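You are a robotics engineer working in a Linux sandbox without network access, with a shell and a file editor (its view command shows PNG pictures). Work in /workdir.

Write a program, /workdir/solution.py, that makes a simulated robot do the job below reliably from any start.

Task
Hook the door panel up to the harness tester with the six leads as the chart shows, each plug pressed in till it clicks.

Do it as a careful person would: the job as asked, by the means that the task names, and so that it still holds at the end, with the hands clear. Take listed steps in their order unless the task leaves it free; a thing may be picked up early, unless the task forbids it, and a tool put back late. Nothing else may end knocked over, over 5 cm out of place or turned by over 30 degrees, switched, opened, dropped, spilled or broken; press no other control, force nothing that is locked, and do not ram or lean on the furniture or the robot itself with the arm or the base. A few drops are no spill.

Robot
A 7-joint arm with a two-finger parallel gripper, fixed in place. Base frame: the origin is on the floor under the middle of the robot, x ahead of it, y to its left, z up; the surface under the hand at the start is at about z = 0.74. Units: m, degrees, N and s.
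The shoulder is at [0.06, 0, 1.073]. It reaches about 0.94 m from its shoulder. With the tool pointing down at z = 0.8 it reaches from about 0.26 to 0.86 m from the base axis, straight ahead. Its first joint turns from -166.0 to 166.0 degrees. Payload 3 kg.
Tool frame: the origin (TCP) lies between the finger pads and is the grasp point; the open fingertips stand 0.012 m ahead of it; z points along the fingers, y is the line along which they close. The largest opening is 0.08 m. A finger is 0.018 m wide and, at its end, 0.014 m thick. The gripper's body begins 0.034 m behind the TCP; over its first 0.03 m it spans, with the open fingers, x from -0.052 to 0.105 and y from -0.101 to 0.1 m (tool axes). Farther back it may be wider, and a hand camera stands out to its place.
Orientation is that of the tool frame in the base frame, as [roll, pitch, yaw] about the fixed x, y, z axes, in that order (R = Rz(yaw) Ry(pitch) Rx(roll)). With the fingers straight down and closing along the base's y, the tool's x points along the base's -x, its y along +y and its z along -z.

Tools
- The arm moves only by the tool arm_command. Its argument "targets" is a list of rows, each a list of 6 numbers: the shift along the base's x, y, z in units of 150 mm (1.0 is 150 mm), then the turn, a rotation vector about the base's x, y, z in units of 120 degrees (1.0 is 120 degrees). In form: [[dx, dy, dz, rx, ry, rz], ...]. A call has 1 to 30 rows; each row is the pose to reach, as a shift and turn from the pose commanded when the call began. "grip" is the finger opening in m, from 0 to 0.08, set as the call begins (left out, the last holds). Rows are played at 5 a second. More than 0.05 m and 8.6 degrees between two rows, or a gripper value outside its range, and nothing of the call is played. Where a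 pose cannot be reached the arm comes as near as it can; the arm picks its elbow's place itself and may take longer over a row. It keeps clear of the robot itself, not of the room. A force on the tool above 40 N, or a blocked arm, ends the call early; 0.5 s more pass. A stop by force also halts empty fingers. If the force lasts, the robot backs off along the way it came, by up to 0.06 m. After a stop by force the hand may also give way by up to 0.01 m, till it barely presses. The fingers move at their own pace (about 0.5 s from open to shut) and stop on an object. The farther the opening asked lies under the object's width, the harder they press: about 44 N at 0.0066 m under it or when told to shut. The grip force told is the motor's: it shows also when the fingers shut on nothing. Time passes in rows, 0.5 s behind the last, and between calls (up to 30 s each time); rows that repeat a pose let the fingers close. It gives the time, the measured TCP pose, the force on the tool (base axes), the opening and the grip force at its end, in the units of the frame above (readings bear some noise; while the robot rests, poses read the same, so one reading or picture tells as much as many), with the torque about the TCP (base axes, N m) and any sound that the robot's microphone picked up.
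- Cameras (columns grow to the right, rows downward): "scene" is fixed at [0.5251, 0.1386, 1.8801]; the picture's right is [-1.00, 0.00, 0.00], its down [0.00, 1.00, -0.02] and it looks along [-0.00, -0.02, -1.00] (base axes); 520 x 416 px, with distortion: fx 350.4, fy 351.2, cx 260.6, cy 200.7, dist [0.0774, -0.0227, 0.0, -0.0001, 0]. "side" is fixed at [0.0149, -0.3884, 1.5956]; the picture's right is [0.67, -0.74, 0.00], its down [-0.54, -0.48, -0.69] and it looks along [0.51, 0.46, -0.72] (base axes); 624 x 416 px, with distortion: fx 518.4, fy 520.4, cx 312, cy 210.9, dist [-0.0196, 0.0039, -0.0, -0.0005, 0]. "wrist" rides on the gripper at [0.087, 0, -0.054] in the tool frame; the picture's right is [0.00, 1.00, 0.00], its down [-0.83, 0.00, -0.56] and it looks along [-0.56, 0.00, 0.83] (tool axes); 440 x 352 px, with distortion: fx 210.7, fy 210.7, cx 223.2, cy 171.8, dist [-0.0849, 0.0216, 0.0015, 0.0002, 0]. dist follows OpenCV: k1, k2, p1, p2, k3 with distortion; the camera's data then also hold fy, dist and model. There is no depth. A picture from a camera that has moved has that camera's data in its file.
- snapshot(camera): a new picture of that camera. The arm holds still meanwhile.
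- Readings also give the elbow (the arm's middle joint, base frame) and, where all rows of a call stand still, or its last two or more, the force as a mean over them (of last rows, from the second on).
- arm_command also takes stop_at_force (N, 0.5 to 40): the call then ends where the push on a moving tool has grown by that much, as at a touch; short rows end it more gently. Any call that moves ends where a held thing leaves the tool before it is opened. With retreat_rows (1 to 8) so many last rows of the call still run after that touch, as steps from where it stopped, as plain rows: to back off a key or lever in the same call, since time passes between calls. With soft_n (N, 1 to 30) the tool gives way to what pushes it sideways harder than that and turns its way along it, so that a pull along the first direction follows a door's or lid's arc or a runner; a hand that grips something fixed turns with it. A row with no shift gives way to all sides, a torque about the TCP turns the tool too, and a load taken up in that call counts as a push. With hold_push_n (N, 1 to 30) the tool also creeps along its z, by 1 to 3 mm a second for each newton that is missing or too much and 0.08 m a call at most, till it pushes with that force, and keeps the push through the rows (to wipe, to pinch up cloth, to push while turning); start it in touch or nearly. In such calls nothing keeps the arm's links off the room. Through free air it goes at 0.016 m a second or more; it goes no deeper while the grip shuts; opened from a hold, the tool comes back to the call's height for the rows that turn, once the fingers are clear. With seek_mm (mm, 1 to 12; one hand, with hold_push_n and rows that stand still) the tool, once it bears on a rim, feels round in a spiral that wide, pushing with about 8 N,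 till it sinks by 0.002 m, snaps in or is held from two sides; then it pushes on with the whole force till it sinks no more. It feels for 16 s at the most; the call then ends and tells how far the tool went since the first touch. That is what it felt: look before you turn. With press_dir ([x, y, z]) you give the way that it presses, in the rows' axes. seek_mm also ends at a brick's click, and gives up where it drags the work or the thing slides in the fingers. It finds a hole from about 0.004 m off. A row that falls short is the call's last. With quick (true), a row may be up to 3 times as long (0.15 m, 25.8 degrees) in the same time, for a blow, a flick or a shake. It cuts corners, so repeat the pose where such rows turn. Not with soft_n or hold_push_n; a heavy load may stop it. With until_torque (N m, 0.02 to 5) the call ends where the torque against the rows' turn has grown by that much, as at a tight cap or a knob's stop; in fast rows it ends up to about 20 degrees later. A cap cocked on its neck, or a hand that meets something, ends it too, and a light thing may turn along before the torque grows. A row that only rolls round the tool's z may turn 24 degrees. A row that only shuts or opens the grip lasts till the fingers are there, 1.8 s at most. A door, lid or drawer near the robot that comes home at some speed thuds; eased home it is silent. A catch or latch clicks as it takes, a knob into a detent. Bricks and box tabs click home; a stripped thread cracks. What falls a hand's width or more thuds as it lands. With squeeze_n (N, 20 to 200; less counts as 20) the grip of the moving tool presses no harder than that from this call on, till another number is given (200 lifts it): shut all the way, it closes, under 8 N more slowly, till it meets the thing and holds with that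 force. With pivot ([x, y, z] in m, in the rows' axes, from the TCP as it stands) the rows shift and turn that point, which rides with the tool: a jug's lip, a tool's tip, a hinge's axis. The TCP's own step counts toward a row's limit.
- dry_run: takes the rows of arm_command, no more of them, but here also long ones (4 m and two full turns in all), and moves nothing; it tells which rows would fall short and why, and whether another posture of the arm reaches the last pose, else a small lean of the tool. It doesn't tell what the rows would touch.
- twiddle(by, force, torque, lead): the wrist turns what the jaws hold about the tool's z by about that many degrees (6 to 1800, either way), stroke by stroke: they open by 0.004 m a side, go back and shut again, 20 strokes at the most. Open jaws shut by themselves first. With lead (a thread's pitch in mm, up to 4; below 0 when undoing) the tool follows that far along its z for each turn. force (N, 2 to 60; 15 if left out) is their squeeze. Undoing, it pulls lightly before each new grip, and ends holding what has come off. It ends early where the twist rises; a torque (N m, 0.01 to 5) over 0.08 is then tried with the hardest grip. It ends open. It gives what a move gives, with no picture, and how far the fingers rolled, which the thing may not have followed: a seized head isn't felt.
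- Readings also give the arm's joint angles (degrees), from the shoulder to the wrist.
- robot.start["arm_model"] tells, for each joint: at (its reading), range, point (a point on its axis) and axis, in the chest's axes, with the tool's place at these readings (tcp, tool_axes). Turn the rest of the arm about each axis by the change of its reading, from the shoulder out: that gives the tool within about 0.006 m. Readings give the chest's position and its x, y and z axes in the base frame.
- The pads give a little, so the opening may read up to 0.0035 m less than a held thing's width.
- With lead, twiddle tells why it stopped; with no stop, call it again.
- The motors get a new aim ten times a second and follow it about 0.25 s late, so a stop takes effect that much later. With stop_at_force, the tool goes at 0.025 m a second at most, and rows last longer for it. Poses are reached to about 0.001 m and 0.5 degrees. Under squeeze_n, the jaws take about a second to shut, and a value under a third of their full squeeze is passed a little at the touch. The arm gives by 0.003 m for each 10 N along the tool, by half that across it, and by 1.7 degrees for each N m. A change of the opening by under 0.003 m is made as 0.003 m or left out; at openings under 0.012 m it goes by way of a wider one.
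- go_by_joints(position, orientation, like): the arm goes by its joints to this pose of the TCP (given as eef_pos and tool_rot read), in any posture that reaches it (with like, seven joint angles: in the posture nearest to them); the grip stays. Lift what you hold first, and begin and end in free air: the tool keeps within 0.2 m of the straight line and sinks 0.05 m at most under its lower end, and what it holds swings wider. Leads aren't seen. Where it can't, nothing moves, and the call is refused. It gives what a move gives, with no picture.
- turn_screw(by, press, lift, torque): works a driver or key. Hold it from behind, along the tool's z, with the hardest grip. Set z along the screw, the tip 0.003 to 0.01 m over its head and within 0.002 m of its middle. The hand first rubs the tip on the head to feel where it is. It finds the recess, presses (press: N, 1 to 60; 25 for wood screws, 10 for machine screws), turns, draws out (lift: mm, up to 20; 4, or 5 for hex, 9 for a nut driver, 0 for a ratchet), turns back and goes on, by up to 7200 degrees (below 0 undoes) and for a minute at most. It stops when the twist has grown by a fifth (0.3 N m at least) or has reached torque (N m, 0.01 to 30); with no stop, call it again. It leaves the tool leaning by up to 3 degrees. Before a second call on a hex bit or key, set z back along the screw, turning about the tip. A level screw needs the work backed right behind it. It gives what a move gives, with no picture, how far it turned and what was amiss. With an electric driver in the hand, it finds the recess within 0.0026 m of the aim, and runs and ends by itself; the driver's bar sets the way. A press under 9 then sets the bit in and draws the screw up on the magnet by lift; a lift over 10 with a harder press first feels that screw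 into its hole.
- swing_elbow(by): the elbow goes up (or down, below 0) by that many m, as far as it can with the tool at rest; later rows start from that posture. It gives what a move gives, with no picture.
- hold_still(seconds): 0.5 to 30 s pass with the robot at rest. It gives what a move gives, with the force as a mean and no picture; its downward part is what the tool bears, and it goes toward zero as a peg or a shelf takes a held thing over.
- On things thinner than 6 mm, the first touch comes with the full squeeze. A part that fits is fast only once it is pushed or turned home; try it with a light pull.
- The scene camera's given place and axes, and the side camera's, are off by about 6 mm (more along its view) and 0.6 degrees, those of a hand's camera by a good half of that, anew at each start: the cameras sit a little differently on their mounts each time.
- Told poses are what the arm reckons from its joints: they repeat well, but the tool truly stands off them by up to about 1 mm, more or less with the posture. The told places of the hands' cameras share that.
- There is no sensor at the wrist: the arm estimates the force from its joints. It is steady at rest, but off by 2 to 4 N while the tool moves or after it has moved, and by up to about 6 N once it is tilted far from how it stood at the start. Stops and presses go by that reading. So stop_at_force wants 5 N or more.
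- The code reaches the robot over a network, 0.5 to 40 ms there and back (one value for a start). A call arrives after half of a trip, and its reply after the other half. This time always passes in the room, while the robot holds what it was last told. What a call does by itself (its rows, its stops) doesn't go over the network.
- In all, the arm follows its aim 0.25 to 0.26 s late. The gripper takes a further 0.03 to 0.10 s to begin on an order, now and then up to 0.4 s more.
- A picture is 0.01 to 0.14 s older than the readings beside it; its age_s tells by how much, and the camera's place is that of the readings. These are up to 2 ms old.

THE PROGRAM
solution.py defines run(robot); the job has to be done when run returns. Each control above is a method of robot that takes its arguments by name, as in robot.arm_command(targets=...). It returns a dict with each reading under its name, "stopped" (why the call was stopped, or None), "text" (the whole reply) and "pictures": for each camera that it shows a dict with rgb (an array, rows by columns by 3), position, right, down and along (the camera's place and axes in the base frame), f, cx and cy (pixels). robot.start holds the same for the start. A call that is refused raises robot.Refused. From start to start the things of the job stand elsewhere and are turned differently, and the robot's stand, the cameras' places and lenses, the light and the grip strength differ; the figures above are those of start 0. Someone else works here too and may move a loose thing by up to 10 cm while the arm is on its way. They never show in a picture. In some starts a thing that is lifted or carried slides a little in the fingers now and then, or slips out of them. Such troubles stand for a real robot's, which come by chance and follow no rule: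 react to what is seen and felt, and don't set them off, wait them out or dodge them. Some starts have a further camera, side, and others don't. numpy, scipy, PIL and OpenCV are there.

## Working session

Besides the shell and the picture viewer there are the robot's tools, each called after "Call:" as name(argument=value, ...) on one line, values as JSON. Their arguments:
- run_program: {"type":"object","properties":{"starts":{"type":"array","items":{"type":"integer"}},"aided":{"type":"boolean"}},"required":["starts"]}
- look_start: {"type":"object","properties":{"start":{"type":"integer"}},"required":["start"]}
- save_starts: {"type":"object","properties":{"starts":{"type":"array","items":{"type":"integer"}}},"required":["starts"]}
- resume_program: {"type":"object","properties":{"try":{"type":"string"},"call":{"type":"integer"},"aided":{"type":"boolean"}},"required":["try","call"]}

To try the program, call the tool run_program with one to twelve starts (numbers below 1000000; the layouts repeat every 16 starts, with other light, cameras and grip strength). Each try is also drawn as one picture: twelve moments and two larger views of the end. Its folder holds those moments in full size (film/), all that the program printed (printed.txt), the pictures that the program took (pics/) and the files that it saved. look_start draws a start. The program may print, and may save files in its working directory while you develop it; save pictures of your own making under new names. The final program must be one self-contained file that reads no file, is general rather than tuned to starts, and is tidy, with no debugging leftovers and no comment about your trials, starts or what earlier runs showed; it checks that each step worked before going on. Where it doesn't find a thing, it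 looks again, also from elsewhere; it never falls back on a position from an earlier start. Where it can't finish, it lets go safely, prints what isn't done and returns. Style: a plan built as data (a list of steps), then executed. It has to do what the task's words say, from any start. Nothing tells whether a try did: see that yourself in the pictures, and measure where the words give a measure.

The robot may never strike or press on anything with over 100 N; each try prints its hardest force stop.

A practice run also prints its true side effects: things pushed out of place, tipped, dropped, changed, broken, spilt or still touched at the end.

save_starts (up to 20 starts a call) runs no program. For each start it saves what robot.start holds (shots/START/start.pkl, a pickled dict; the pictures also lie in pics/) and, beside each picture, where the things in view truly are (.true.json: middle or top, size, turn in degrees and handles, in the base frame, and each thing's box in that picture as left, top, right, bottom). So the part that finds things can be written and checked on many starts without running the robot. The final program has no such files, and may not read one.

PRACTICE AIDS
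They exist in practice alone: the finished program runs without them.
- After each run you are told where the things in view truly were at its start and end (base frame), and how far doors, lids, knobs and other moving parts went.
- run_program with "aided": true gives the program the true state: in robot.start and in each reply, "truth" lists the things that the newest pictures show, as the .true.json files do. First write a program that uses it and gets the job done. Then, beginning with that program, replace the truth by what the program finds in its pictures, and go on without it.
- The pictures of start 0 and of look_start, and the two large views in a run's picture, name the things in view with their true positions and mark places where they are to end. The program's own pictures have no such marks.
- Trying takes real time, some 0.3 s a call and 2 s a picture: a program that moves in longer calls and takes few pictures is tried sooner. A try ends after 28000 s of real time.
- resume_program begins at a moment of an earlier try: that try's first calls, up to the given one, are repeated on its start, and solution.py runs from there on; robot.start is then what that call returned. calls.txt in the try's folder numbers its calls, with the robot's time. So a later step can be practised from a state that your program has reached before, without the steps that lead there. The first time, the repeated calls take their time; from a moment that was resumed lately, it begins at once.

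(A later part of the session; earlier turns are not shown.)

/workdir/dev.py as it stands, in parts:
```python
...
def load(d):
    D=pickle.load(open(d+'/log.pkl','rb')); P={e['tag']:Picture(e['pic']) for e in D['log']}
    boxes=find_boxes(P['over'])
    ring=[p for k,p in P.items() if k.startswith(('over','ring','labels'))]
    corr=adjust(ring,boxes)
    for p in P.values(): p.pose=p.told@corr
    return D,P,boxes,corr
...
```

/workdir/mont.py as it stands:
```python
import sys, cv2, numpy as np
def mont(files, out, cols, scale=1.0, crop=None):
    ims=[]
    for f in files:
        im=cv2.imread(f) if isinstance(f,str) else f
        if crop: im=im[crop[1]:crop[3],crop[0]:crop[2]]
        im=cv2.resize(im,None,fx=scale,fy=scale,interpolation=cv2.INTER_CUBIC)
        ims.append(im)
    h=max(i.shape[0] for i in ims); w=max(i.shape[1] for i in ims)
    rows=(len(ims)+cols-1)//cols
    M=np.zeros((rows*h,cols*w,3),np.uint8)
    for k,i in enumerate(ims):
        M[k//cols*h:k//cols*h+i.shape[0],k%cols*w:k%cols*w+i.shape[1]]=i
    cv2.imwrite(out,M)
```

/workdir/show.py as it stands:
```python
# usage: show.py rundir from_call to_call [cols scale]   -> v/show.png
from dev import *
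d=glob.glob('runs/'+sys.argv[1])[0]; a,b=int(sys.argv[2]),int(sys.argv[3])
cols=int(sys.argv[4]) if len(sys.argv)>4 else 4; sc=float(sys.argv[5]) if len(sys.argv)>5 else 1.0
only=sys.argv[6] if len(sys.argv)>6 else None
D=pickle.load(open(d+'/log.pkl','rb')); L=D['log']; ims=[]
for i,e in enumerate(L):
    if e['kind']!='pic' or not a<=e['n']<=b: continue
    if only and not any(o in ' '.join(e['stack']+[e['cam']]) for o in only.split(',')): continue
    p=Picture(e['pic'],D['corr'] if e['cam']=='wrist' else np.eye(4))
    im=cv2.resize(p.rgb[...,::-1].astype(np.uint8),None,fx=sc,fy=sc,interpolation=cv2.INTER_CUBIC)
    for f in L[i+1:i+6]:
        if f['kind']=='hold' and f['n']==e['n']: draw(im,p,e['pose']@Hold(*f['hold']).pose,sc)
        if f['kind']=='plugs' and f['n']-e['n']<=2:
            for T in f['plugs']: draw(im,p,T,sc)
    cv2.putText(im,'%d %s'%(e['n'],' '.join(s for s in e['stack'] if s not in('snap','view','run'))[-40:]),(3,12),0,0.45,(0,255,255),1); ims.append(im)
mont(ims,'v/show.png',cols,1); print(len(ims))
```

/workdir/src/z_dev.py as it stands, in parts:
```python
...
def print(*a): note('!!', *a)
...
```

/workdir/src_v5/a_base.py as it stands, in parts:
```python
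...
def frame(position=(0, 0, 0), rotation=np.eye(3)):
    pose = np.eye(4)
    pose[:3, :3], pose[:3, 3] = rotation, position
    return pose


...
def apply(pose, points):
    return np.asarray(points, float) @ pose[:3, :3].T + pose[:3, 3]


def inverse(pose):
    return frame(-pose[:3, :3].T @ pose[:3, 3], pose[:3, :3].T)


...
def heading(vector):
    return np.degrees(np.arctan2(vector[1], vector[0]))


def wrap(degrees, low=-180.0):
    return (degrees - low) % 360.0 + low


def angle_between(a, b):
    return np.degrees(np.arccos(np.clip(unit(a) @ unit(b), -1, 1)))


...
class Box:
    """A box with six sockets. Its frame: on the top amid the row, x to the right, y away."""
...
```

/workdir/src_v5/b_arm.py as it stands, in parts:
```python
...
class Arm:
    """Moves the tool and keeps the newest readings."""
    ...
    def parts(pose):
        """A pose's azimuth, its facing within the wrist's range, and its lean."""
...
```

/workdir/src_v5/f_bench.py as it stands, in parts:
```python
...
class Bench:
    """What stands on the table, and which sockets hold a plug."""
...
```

View /workdir/v/show.png

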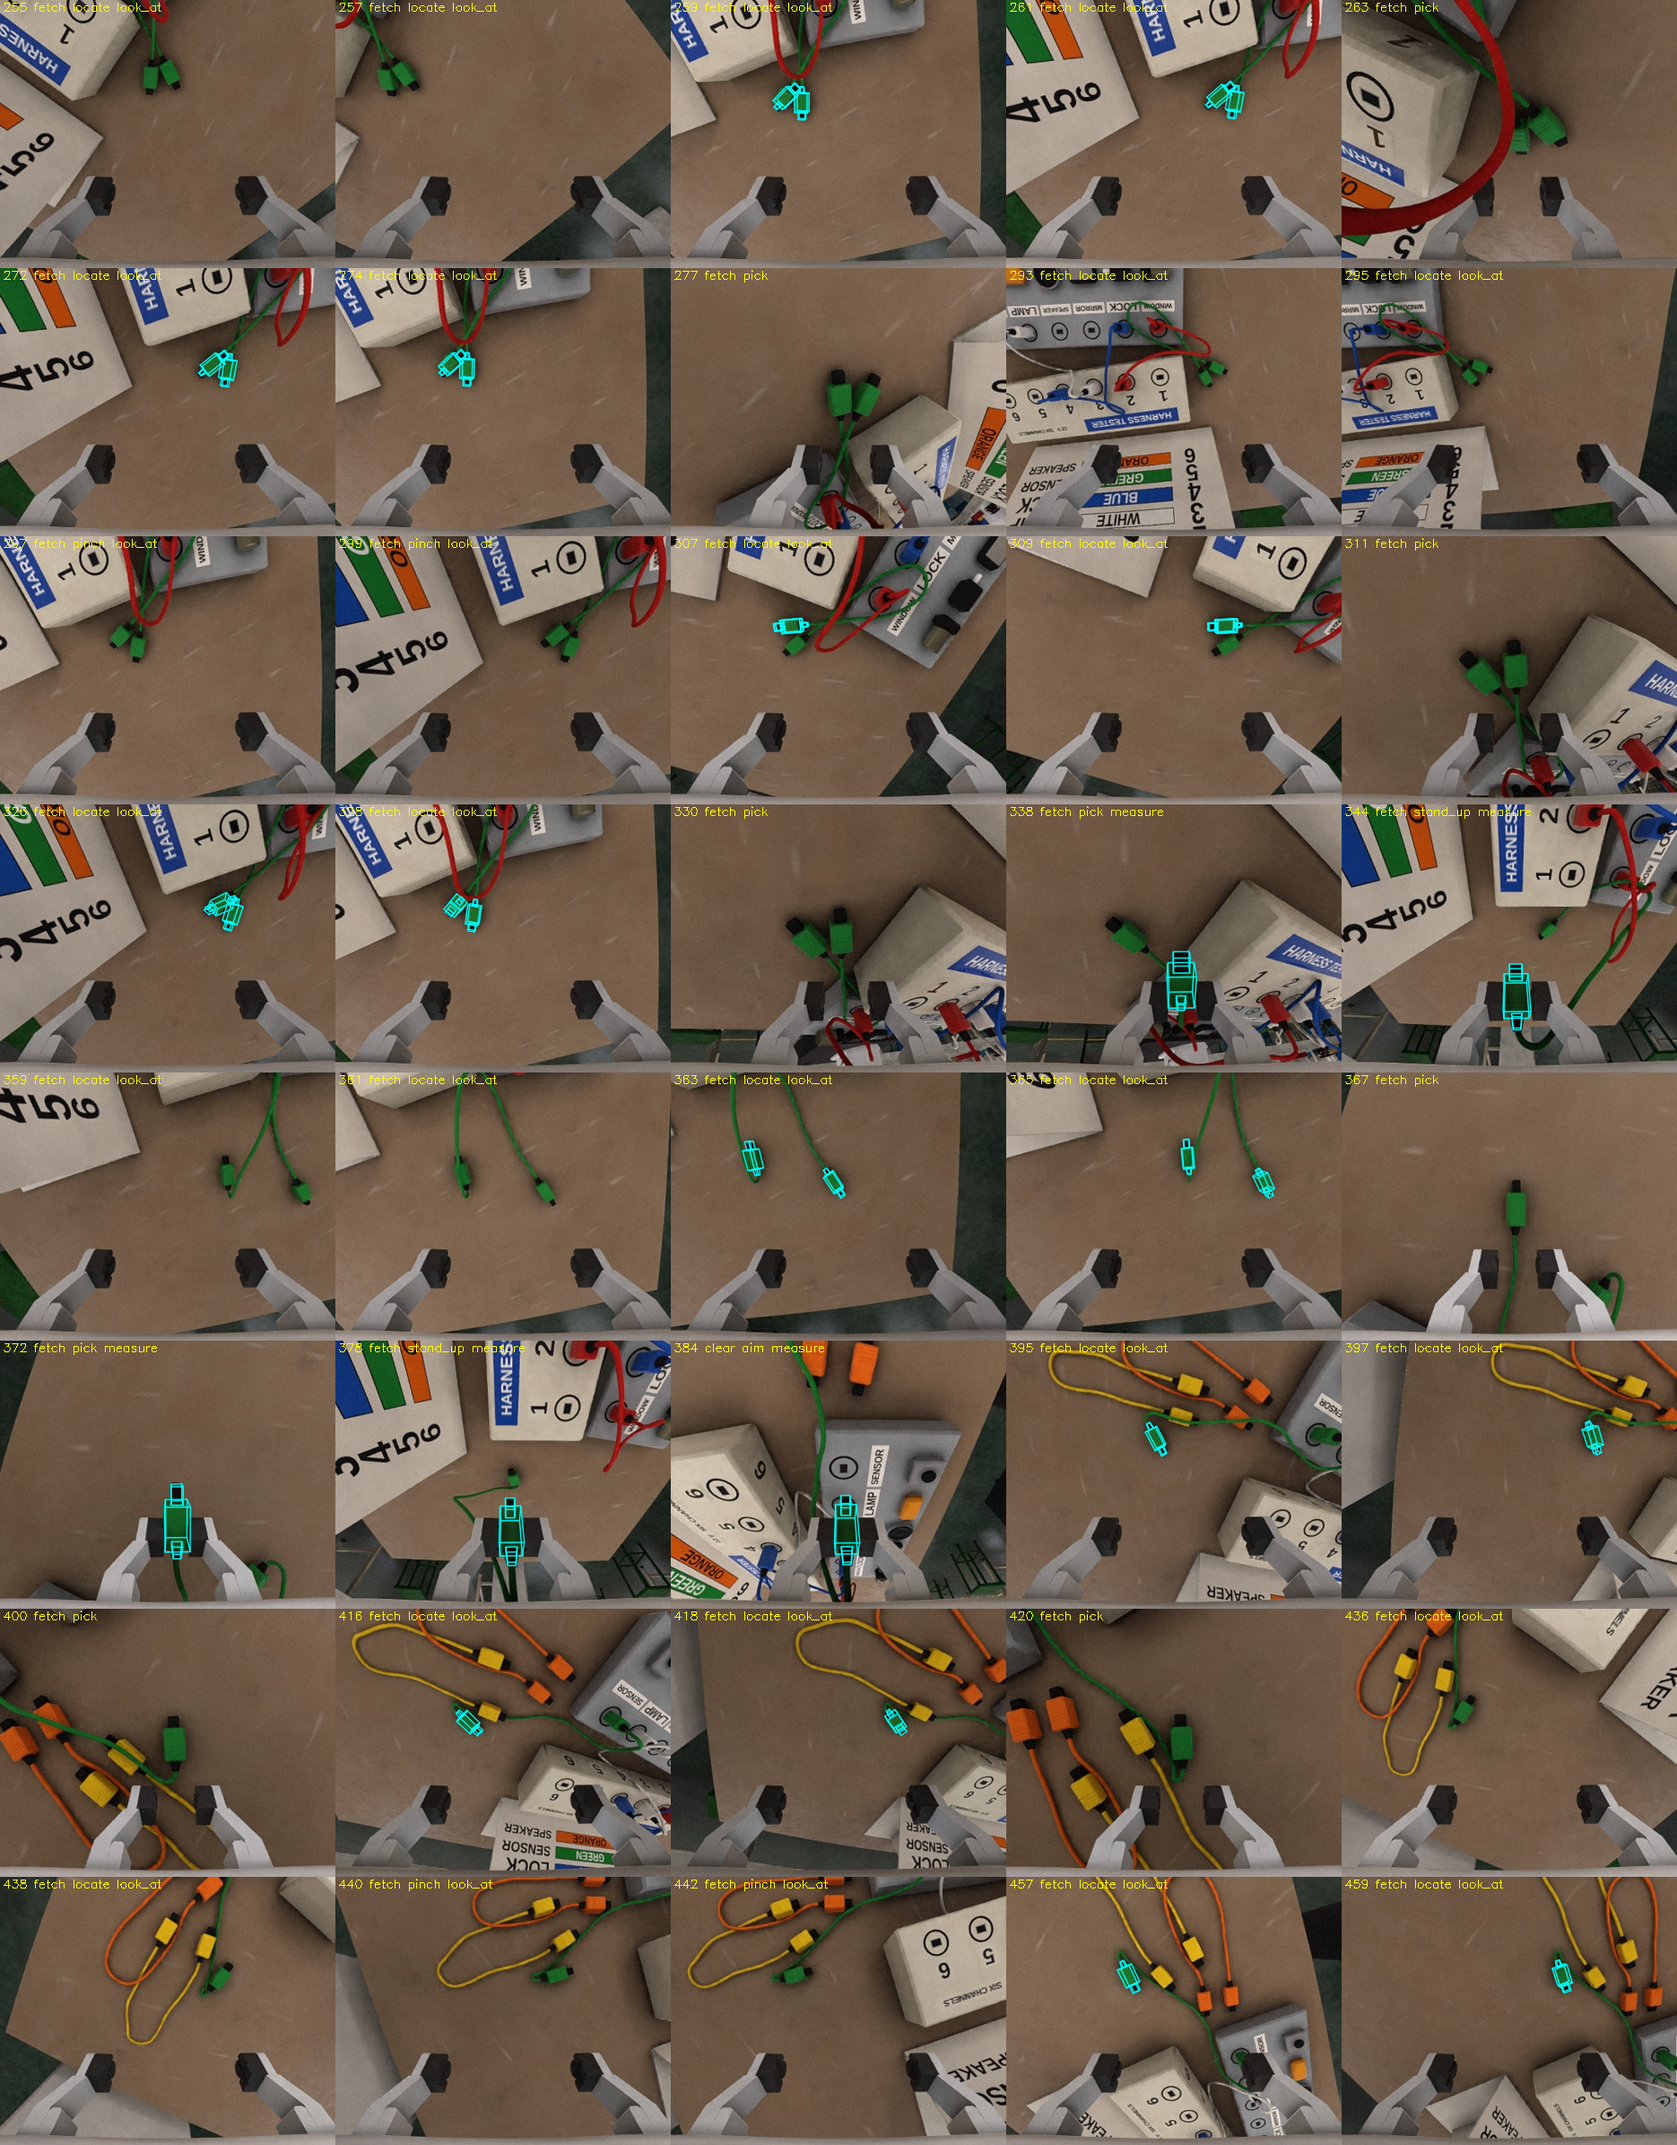

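```bash
cd /workdir && cat > mvs.py <<'EOF'
# usage: mvs.py run from to : moves with position in the bench frame
from dev import *
D=pickle.load(open(glob.glob('runs/'+sys.argv[1])[0]+'/log.pkl','rb')); a,b=int(sys.argv[2]),int(sys.argv[3])
B=Bench(Box('tester',*D['bench'][0]),Box('panel',*D['bench'][1]),D['bench'][2])
for e in D['log']:
    if e['kind']=='move' and a<=e['n']<=b:
        r=e['r']; R=Rotation.from_euler('xyz',r['tool_rot'],degrees=True).as_matrix(); P=frame(r['eef_pos'],R)
        print(e['n'],'/'.join(e['stack'][-2:]).ljust(22),np.round(apply(inverse(B.top),r['eef_pos'])*1000).astype(int),'face %4.0f lean %2.0f'%(wrap(Arm.parts(P)[1]-heading(B.top[:3,0])),angle_between(R[:,2],-Z)),'F',np.round(r['contact_force']).astype(int),'op %.1f'%(r['opening']*1000),'t %.0f'%r['clock'],(r['stopped'] or '')[:40],r.get('heard',''))
EOF
python mvs.py 050_start47 596 616; echo; python mvs.py 050_start42 76 102; python show.py 050_start42 64 150 4 1.1 measure,see_rise,revisit
```

```text
596 thumb/ease             [ 62  93 102] face  -92 lean  0 F [ 1 -3  4] op 9.9 t 1227  
597 seat/thumb             [ 62  93 105] face  -92 lean  0 F [ 0 -1  0] op 9.9 t 1228  
598 feel_rise/touch        [ 63  93 102] face  -92 lean  0 F [0 0 1] op 9.8 t 1230 stopped in row 6: the force on the tool  
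599 seat/thumb             [ 63  93 100] face  -92 lean  0 F [-7 -6 28] op 9.9 t 1232  snap
600 thumb/ease             [ 63  93 100] face  -92 lean  0 F [-4 -2 10] op 9.9 t 1233  
601 seat/thumb             [ 63  93 100] face  -92 lean  0 F [-1  0  2] op 9.9 t 1233  
602 feel_rise/touch        [ 63  93 100] face  -92 lean  0 F [-1  0  0] op 9.9 t 1235 stopped in row 4: the force on the tool  
603 seat/thumb             [ 63  93 104] face  -92 lean  0 F [-1  0  0] op 9.9 t 1236  
604 thumb/release          [ 63  93 104] face  -92 lean  0 F [-1  0  0] op 26.8 t 1236  
605 let_go/touch           [ 63  93 138] face  -92 lean  0 F [-2 -1  0] op 26.8 t 1238  
606 climb_out/touch        [ 62  92 188] face  -92 lean  0 F [-3 -2 -6] op 26.7 t 1241  
607 let_go                 [ 57  87 244] face  -92 lean  3 F [-15  -2 -32] op 25.9 t 1242  
608 let_go                 [ 57  86 252] face  -92 lean  4 F [0 0 1] op 26.9 t 1243 stopped in row 1: the force on the tool  
609 look_at/travel         [197   9 249] face  103 lean  9 F [ 0  0 -1] op 80.0 t 1248  
610 look_at/travel         [273 -32 160] face   14 lean 15 F [ 0 -1  0] op 80.0 t 1252  
612 look_at/travel         [ 306 -166  162] face   14 lean 15 F [-1 -1  0] op 80.0 t 1254  
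614 pick/travel            [ 284 -112   60] face   -7 lean 30 F [ 1 -2  0] op 27.0 t 1257  
616 pick/come_round        [ 271 -112   39] face   -9 lean 30 F [-1 -3  1] op 27.0 t 1258  

76 climb_out/touch        [167 181 190] face    2 lean  0 F [1 2 0] op 17.5 t 153  
78 fetch/carry            [-45  98 140] face   92 lean  8 F [-1  3  0] op 17.5 t 157  
79 seat/enter             [-45  98 140] face   92 lean  8 F [1 2 0] op 17.3 t 158  
81 seat/enter             [-45 104 113] face   92 lean  5 F [1 2 1] op 17.3 t 160  
82 enter/touch            [-44 105  98] face   92 lean  4 F [0 3 2] op 17.3 t 162 stopped in row 1: the force on the tool  
83 seat/enter             [-45  99  85] face   92 lean  8 F [-1  0  2] op 17.3 t 168 stopped in row 5: it sank and bears agai snap
84 seat/release           [-45 100  85] face   92 lean  8 F [0 2 2] op 29.3 t 169  
86 seat/thumb             [-45 107 113] face   92 lean  0 F [0 2 0] op 29.3 t 171  
87 seat/thumb             [-45 107 113] face   92 lean  0 F [-1  2 -2] op 9.7 t 172  
88 feel_rise/touch        [-46 107 110] face   92 lean  0 F [-1  1  4] op 9.9 t 174 stopped in row 6: the force on the tool  
89 seat/thumb             [-47 109 100] face   93 lean  0 F [-4  3 28] op 10.0 t 176  
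90 thumb/ease             [-46 110 104] face   93 lean  0 F [0 3 4] op 9.5 t 178 stopped in row 2: the held thing left th 
91 seat/thumb             [-46 109 105] face   93 lean  0 F [-1  2  2] op 9.3 t 178  
92 feel_rise/touch        [-45 110 104] face   93 lean  0 F [0 2 5] op 9.5 t 180 stopped in row 7: the force on the tool  
93 seat/thumb             [-45 109 106] face   93 lean  0 F [ 0  3 -1] op 9.3 t 181  
94 thumb/release          [-45 110 107] face   93 lean  0 F [0 1 1] op 27.3 t 182  
95 draw_out/touch         [-45 104  97] face   92 lean 10 F [1 0 2] op 27.4 t 184 stopped in row 3: the force on the tool  
96 let_go/touch           [-45  96 131] face   92 lean 10 F [ 1  2 -1] op 27.3 t 186  
97 climb_out/touch        [-45  96 191] face   92 lean  0 F [0 2 0] op 27.3 t 188  
98 recover/let_go         [-45  96 259] face   92 lean  0 F [-1  3  2] op 27.3 t 189  
99 look_at/travel         [-101   74  271] face   97 lean 15 F [0 1 0] op 80.0 t 191  
101 look_at/travel         [ 78  93 270] face   96 lean 15 F [-1  2  1] op 80.0 t 194  
9
```

View /workdir/v/show.png

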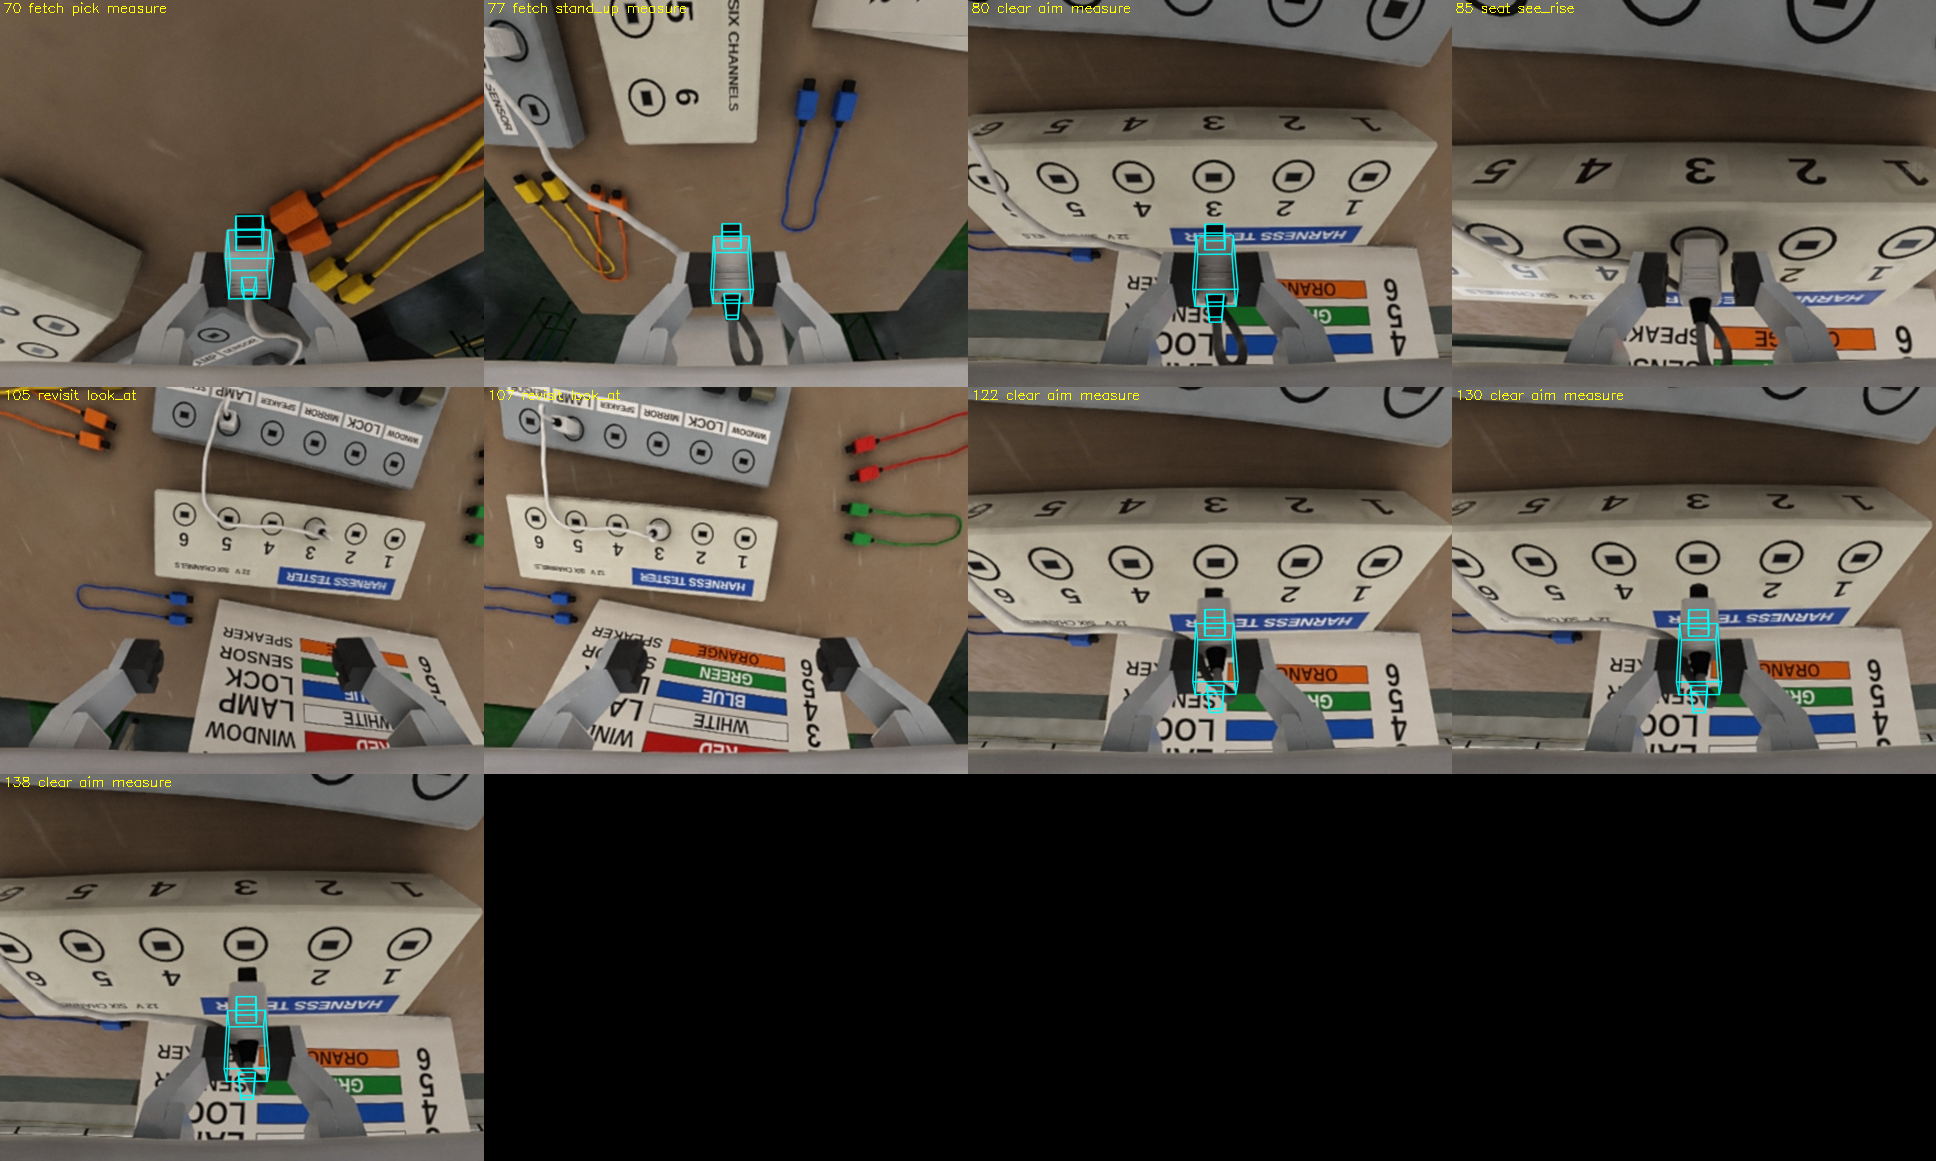

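```bash
cd /workdir; ls; wc -l src/*.py; cat src/a_base.py src/b_arm.py
```

```text
build.sh
dev.py
e1.py
e2.py
e3.py
ed.py
endpics.py
geo.py
holdset.py
last.py
lib0.py
mont.py
mv.py
mvs.py
nn.sh
ns.sh
old_collect.py
ovl.py
pics
runs
shorts.py
shots
show.py
solution.py
src
src_v1
src_v2
src_v3
src_v4
src_v5
start0
strip.py
t_adj.py
t_boxmove.py
t_chart.py
t_chart0.py
t_col.py
t_dep.py
t_depth.py
t_dim.py
t_dim2.py
t_end.py
t_fol.py
t_hand.py
t_high.py
t_hold.py
t_hold2.py
t_insp.py
t_loc.py
t_my.py
t_pinch.py
t_pitch.py
t_plug.py
t_press.py
t_ring.py
t_rows.py
t_track.py
t_z.py
v
zoom.py
   199 src/a_base.py
   162 src/b_arm.py
   126 src/c_boxes.py
    83 src/d_chart.py
   224 src/e_plugs.py
   107 src/e_z_hold.py
   151 src/f_bench.py
   742 src/g_job.py
    53 src/h_plan.py
   134 src/z_dev.py
     1 src/zz_run.py
  1982 total
"""Hook the door panel up to the harness tester with six leads, as the chart shows."""
import collections
import itertools

import cv2
import numpy as np
from scipy.optimize import least_squares, linear_sum_assignment, minimize
from scipy.spatial.transform import Rotation

# Sizes of the parts, in m.
TABLE_Z = 0.74
PITCH = 0.056                       # from socket to socket
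RING = 0.0145                       # radius of the dark ring round a socket
SOCKET_X = (np.arange(6) - 2.5) * PITCH
BOX_END = 0.178                     # half length of either box
HEIGHT = {"tester": 0.060, "panel": 0.034}
DEPTH = {"tester": (-0.028, 0.086), "panel": (-0.108, 0.026)}   # about the socket row

X, Y, Z = np.eye(3)
DOWN = np.diag([-1.0, 1.0, -1.0])


class Trouble(Exception):
    """A step did not work; the message says what was seen or felt."""


# ---------------------------------------------------------------- geometry

def turn(axis, degrees):
    return Rotation.from_rotvec(np.asarray(axis, float) * degrees, degrees=True).as_matrix()


def frame(position=(0, 0, 0), rotation=np.eye(3)):
    pose = np.eye(4)
    pose[:3, :3], pose[:3, 3] = rotation, position
    return pose


def nudge(six):
    """The frame of a shift (m) and a rotation vector (rad)."""
    return frame(six[:3], cv2.Rodrigues(np.array(six[3:6], float))[0])


def apply(pose, points):
    return np.asarray(points, float) @ pose[:3, :3].T + pose[:3, 3]


def inverse(pose):
    return frame(-pose[:3, :3].T @ pose[:3, 3], pose[:3, :3].T)


def shifted(pose, by):
    return frame(pose[:3, 3] + by, pose[:3, :3])


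def unit(vector):
    return vector / np.linalg.norm(vector)


def heading(vector):
    return np.degrees(np.arctan2(vector[1], vector[0]))


def wrap(degrees, low=-180.0):
    return (degrees - low) % 360.0 + low


def angle_between(a, b):
    return np.degrees(np.arccos(np.clip(unit(a) @ unit(b), -1, 1)))


def hand(position, facing, tilt=0.0):
    """A tool pose whose camera looks toward the heading `facing`; tilt > 0 raises the camera."""
    return frame(position, turn(Z, facing) @ turn(Y, tilt) @ DOWN)


def plane_points(pose, xs, ys):
    """A grid of points in a frame's x-y plane, rows along ys."""
    x, y = np.meshgrid(xs, ys)
    return apply(pose, np.stack([x, y, np.zeros_like(x)], -1))


def climb(merit, start, spread, rounds, count, keep):
    """The values near start that have the most merit, by sampling ever closer round the best."""
    random = np.random.default_rng(0)
    mean, shape = np.array(start, float), np.diag(np.square(spread))
    best = mean
    for _ in range(rounds):
        values = random.multivariate_normal(mean, shape, count)
        values[:2] = mean, best
        elite = values[np.argsort(-merit(values))[:keep]]
        best, shape = elite[0], 0.3 * shape + 0.7 * (elite - mean).T @ (elite - mean) / keep
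        mean = elite.mean(0)
    return best


# ---------------------------------------------------------------- pictures

class Picture:
    """A picture with its camera model; `mount` corrects the camera's told place."""

    def __init__(self, data, mount=np.eye(4)):
        self.rgb = np.asarray(data["rgb"], np.float32)
        self.grey = self.rgb.mean(2)
        axes = Rotation.from_matrix(np.array([data["right"], data["down"], data["along"]]).T)
        self.told = frame(data["position"], axes.as_matrix())
        self.pose = self.told @ mount
        self.focal = np.array([data["f"], data.get("fy", data["f"])])
        self.centre = np.array([data["cx"], data["cy"]])
        self.dist = np.array(data.get("dist", np.zeros(5)), float)

    def project(self, points, pose=None):
        local = apply(inverse(self.pose if pose is None else pose), points)
        depth = np.maximum(local[..., 2], 1e-3)
        x, y = np.clip(local[..., 0] / depth, -9, 9), np.clip(local[..., 1] / depth, -9, 9)
        k1, k2, p1, p2, k3 = self.dist
        r2 = np.minimum(x * x + y * y, 3.0)
        radial = 1 + r2 * (k1 + r2 * (k2 + r2 * k3))
        u = x * radial + 2 * p1 * x * y + p2 * (r2 + 2 * x * x)
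        v = y * radial + 2 * p2 * x * y + p1 * (r2 + 2 * y * y)
        return np.stack([u, v], -1) * self.focal + self.centre

    def rays(self, pixels):
        matrix = np.array([[self.focal[0], 0, self.centre[0]],
                           [0, self.focal[1], self.centre[1]], [0, 0, 1]])
        flat = cv2.undistortPointsIter(np.array(pixels, float).reshape(-1, 1, 2), matrix,
                                       self.dist, None, None, (3, 20, 1e-9)).reshape(-1, 2)
        rays = np.c_[flat, np.ones(len(flat))] @ self.pose[:3, :3].T
        return rays / np.linalg.norm(rays, axis=1, keepdims=True)

    def on_level(self, pixels, z):
        """Where the pixels' rays meet a level plane; rays that miss it end far away."""
        eye, rays = self.pose[:3, 3], self.rays(pixels)
        return eye + rays * (z - eye[2]) / np.minimum(rays[:, 2:], -1e-3)

    def sample(self, image, points, outside=0.0):
        """An image of this picture's size, read where a 2-D array of points shows."""
        pixels = self.project(points).astype(np.float32)
        return cv2.remap(image, pixels[..., 0], pixels[..., 1], cv2.INTER_LINEAR,
                         borderValue=(outside,) * 3)


# ---------------------------------------------------------------- the two boxes

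class Box:
    """A box with six sockets. Its frame: on the top amid the row, x to the right, y away."""

    def __init__(self, name, x, y, z, yaw):
        self.name = name
        self.place = np.array([x, y, z, yaw], float)
        self.face = None                                        # the print on its top

    @property
    def pose(self):
        return frame(self.place[:3], turn(Z, self.place[3]))

    @property
    def sockets(self):
        return apply(self.pose, np.outer(SOCKET_X, X))

    @property
    def away(self):
        return self.place[3] + 90


def ring_pattern(step, blur, reach):
    """How a socket looks from above: a dark ring round a dark hole."""
    count = int(round(reach / step))
    fine = (np.arange((2 * count + 1) * 5) - (5 * count + 2)) * step / 5
    radius = np.hypot(*np.meshgrid(fine, fine))
    light = 1.0 - (np.abs(radius - RING + 0.0008) < 0.0009) - (radius < 0.0048)
    light = cv2.GaussianBlur(light.astype(np.float32), (0, 0), blur / step * 5)
    return np.ascontiguousarray(light[2::5, 2::5])


def socket_rows(picture, name):
    """Rows of six sockets at the height of the named box, best first, as (score, Box, light)."""
    step, z = 0.002, TABLE_Z + HEIGHT[name]
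    xs, ys = np.arange(0.1, 0.9, step), np.arange(-0.7, 0.7, step)
    top = picture.sample(picture.grey, plane_points(frame(Z * z), xs, ys))
    pixel = (picture.pose[2, 3] - z) / picture.focal[0]
    pattern = ring_pattern(step, 0.7 * pixel, 0.018)
    half = len(pattern) // 2
    padded = cv2.copyMakeBorder(top, half, half, half, half, cv2.BORDER_REPLICATE)
    match = cv2.matchTemplate(padded, pattern, cv2.TM_CCOEFF_NORMED)
    mean = cv2.blur(top, (15, 15))
    match[cv2.blur(top * top, (15, 15)) - mean ** 2 < (0.06 * mean) ** 2 + 4] = 0
    peaks = np.argwhere((match == cv2.dilate(match, np.ones((9, 9)))) & (match > 0.4))
    peaks = peaks[np.argsort(-match[tuple(peaks.T)])[:80]]
    near = cv2.dilate(match, np.ones((3, 3)))
    rows = []
    for a, b in itertools.combinations(peaks, 2):
        if abs(np.linalg.norm(a - b) * step / (5 * PITCH) - 1) < 0.03:
            cells = tuple(np.rint(np.linspace(a, b, 6)).astype(int).T)
            middle = np.array([xs[0], ys[0]]) + (a + b)[::-1] / 2 * step
            yaw = wrap(heading((b - a)[::-1]) - heading(middle), -180) % 180 - 180 + heading(middle)
            score = (near[cells].mean() + near[cells].min()) / 2
            rows.append((score, Box(name, *middle, z, yaw), np.median(mean[cells])))
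    return sorted(rows, key=lambda row: -row[0])


# ---------------------------------------------------------------- the arm

class Arm:
    """Moves the tool and keeps the newest readings."""

    def __init__(self, robot):
        self.robot, self.state = robot, robot.start
        self.model = robot.start["arm_model"]
        self.chest = frame(robot.start["chest position"], np.array(robot.start["chest axes"]).T)
        self.correction = np.eye(4)
        self.clicked, self.pops = False, 0                      # plugs heard going home and coming out
        self.told_mount = inverse(self.pose) @ Picture(robot.start["pictures"]["wrist"]).told

    @property
    def pose(self):
        rotation = Rotation.from_euler("xyz", self.state["tool_rot"], degrees=True)
        return frame(self.state["eef_pos"], rotation.as_matrix())

    @property
    def position(self):
        return self.pose[:3, 3]

    @property
    def opening(self):
        return self.state["opening"]

    @property
    def slipped(self):
        """Whether the last move ended because something slid out of the fingers."""
        return "left the tool" in str(self.state.get("stopped"))

    def snap(self, camera="wrist"):
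        data = self.robot.snapshot(camera=camera)["pictures"][camera]
        return Picture(data, self.correction if camera == "wrist" else np.eye(4))

    def viewpoint(self, target, distance, facing, tilt):
        """The tool pose that has the target in the clear part of the hand's picture."""
        camera = hand((0, 0, 0), facing, tilt) @ self.told_mount
        return hand(target - apply(camera, unit(Z - 0.2 * Y) * distance), facing, tilt)

    def forward(self, joints):
        """The tool pose at these joint angles, and its Jacobian."""
        pose, axes, points = self.chest, [], []
        for axis, point, change in zip(self.model["axis"], self.model["point"],
                                       joints - np.array(self.model["at"])):
            axes.append(pose[:3, :3] @ axis)
            points.append(apply(pose, point))
            spin = cv2.Rodrigues(np.radians(change) * np.array(axis))[0]
            pose = pose @ frame(point - spin @ point, spin)
        pose = pose @ frame(self.model["tcp"], np.array(self.model["tool_axes"]).T)
        return pose, np.vstack([np.cross(axes, pose[:3, 3] - np.array(points)).T, np.transpose(axes)])

    def posture(self, pose):
        """Joint angles for a pose with the elbow up, or None where there are none."""
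        azimuth, facing, _ = self.parts(pose)
        joints = np.array([azimuth, 20, 0, 115, 0, 45, azimuth - facing])
        for _ in range(30):
            now, jacobian = self.forward(joints)
            error = np.r_[pose[:3, 3] - now[:3, 3],
                          cv2.Rodrigues(pose[:3, :3] @ now[:3, :3].T)[0].ravel()]
            if np.abs(error).max() < 1e-3:
                low, high = np.array(self.model["range"]).T
                return joints if np.all((joints > low + 4) & (joints < high - 4)) else None
            scaled = jacobian * [1, 1, 0.5, 1, 0.5, 1, 1]
            step = scaled.T @ np.linalg.solve(scaled @ scaled.T + 1e-4 * np.eye(6), error)
            step = np.degrees(step) * [1, 1, 0.5, 1, 0.5, 1, 1]
            joints = joints + step * min(1.0, 20 / np.abs(step).max())
        return None

    def strain(self, pose):
        """How awkward a pose is for the arm: 0 is easy, infinite is out of reach."""
        joints = self.posture(pose)
        if joints is None:
            return np.inf
        excess = [abs(joints[4]) - 50, abs(joints[6] + 45) - 140, 40 - joints[3], joints[3] - 148, 20 - joints[5]]
        return np.maximum(excess, 0) @ (1, 1, 1, 2.5, 2.5) / 30

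    def at_height(self, pose, z):
        """The pose at another height, drawn in where the arm is too short for it."""
        pose = shifted(pose, Z * (z - pose[2, 3]))
        arm = apply(pose, Z * -0.21) - apply(self.chest, self.model["point"][1])
        level = arm * (1, 1, 0)
        return shifted(pose, -unit(level) * max(np.linalg.norm(level) - np.sqrt(0.775 ** 2 - 1.2 * arm[2] ** 2), 0))

    @staticmethod
    def parts(pose):
        """A pose's azimuth, its facing within the wrist's range, and its lean."""
        azimuth = heading(pose[:3, 3])
        upright = Rotation.from_matrix(pose[:3, :3] @ DOWN)
        _, _, z, w = upright.as_quat()
        facing = wrap(2 * np.degrees(np.arctan2(z, w)), azimuth - 135)
        lean = (Rotation.from_matrix(turn(Z, -facing)) * upright).as_rotvec(degrees=True)
        return azimuth, facing, lean

    def line(self, start, goal, step=0.04):
        """Poses from start to goal that turn the way the wrist can."""
        (_, facing0, lean0), (_, facing1, lean1) = self.parts(start), self.parts(goal)
        swing = np.hypot(facing1 - facing0, np.linalg.norm(lean1 - lean0))
        count = int(max(np.linalg.norm(goal[:3, 3] - start[:3, 3]) / step, swing / 7.5)) + 1
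        return [frame(start[:3, 3] + share * (goal[:3, 3] - start[:3, 3]),
                      turn(Z, facing0 + share * (facing1 - facing0))
                      @ turn(lean0 + share * (lean1 - lean0), 1.0) @ DOWN)
                for share in np.arange(1, count + 1) / count]

    def across(self, start, goal, z, step):
        """Poses from above start to above goal at this height, all within reach."""
        first = self.at_height(start, z)
        return [first] + [self.at_height(pose, z) for pose in self.line(first, self.at_height(goal, z), step)]

    def play(self, poses, **options):
        """Run through the poses; returns why the arm stopped early, or None."""
        while poses:
            start, rows = self.pose, []
            for pose in poses[:30]:
                spin = Rotation.from_matrix(pose[:3, :3] @ start[:3, :3].T).as_rotvec(degrees=True)
                if np.linalg.norm(spin) > 165 and rows:
                    break
                rows.append([*((pose[:3, 3] - start[:3, 3]) / 0.15).tolist(), *(spin / 120).tolist()])
            self.state = self.robot.arm_command(targets=rows, **options)
            self.clicked |= any(word in str(self.state.get("heard")) for word in ("snap", "click"))
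            self.pops += str(self.state.get("heard")).count("pop")
            poses = poses[len(rows):]
            if self.state["stopped"]:
                return self.state["stopped"]
            if poses and np.linalg.norm(self.position - start[:3, 3] - np.array(rows[-1][:3]) * 0.15) > 0.006:
                return "fell short"
        return None

    def go(self, *goals, step=0.04, **options):
        poses, start = [], self.pose
        for goal in goals:
            poses += self.line(start, goal, step)
            start = goal
        return self.play(poses, **options)

    def touch(self, *goals, step=0.04, force=10):
        """A slow move that ends at a touch; returns whether it arrived."""
        self.go(*goals, step=step, stop_at_force=force)
        return np.linalg.norm(self.position - goals[-1][:3, 3]) < 0.004

    def press(self, force, rows=5, **options):
        """Push straight down from where the tool stands."""
        self.play([self.pose] * rows, hold_push_n=force, press_dir=[0, 0, -1], **options)

    def ease(self):
        """Take the load off a tool that presses down or pulls up."""
        push = self.state["contact_force"][2]
        if abs(push) > 5:
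            self.play([shifted(self.pose, Z * 0.0003 * push)] * 2)

    @property
    def twisted(self):
        """Whether the shoulder has wandered off its plain posture."""
        return abs(self.state["joint angles"][2]) > 25

    def untwist(self, pose):
        """Take up the plain posture at a pose high in free air."""
        self.state = self.robot.go_by_joints(
            position=pose[:3, 3].tolist(), like=self.posture(pose).tolist(),
            orientation=Rotation.from_matrix(pose[:3, :3]).as_euler("xyz", degrees=True).tolist())
```

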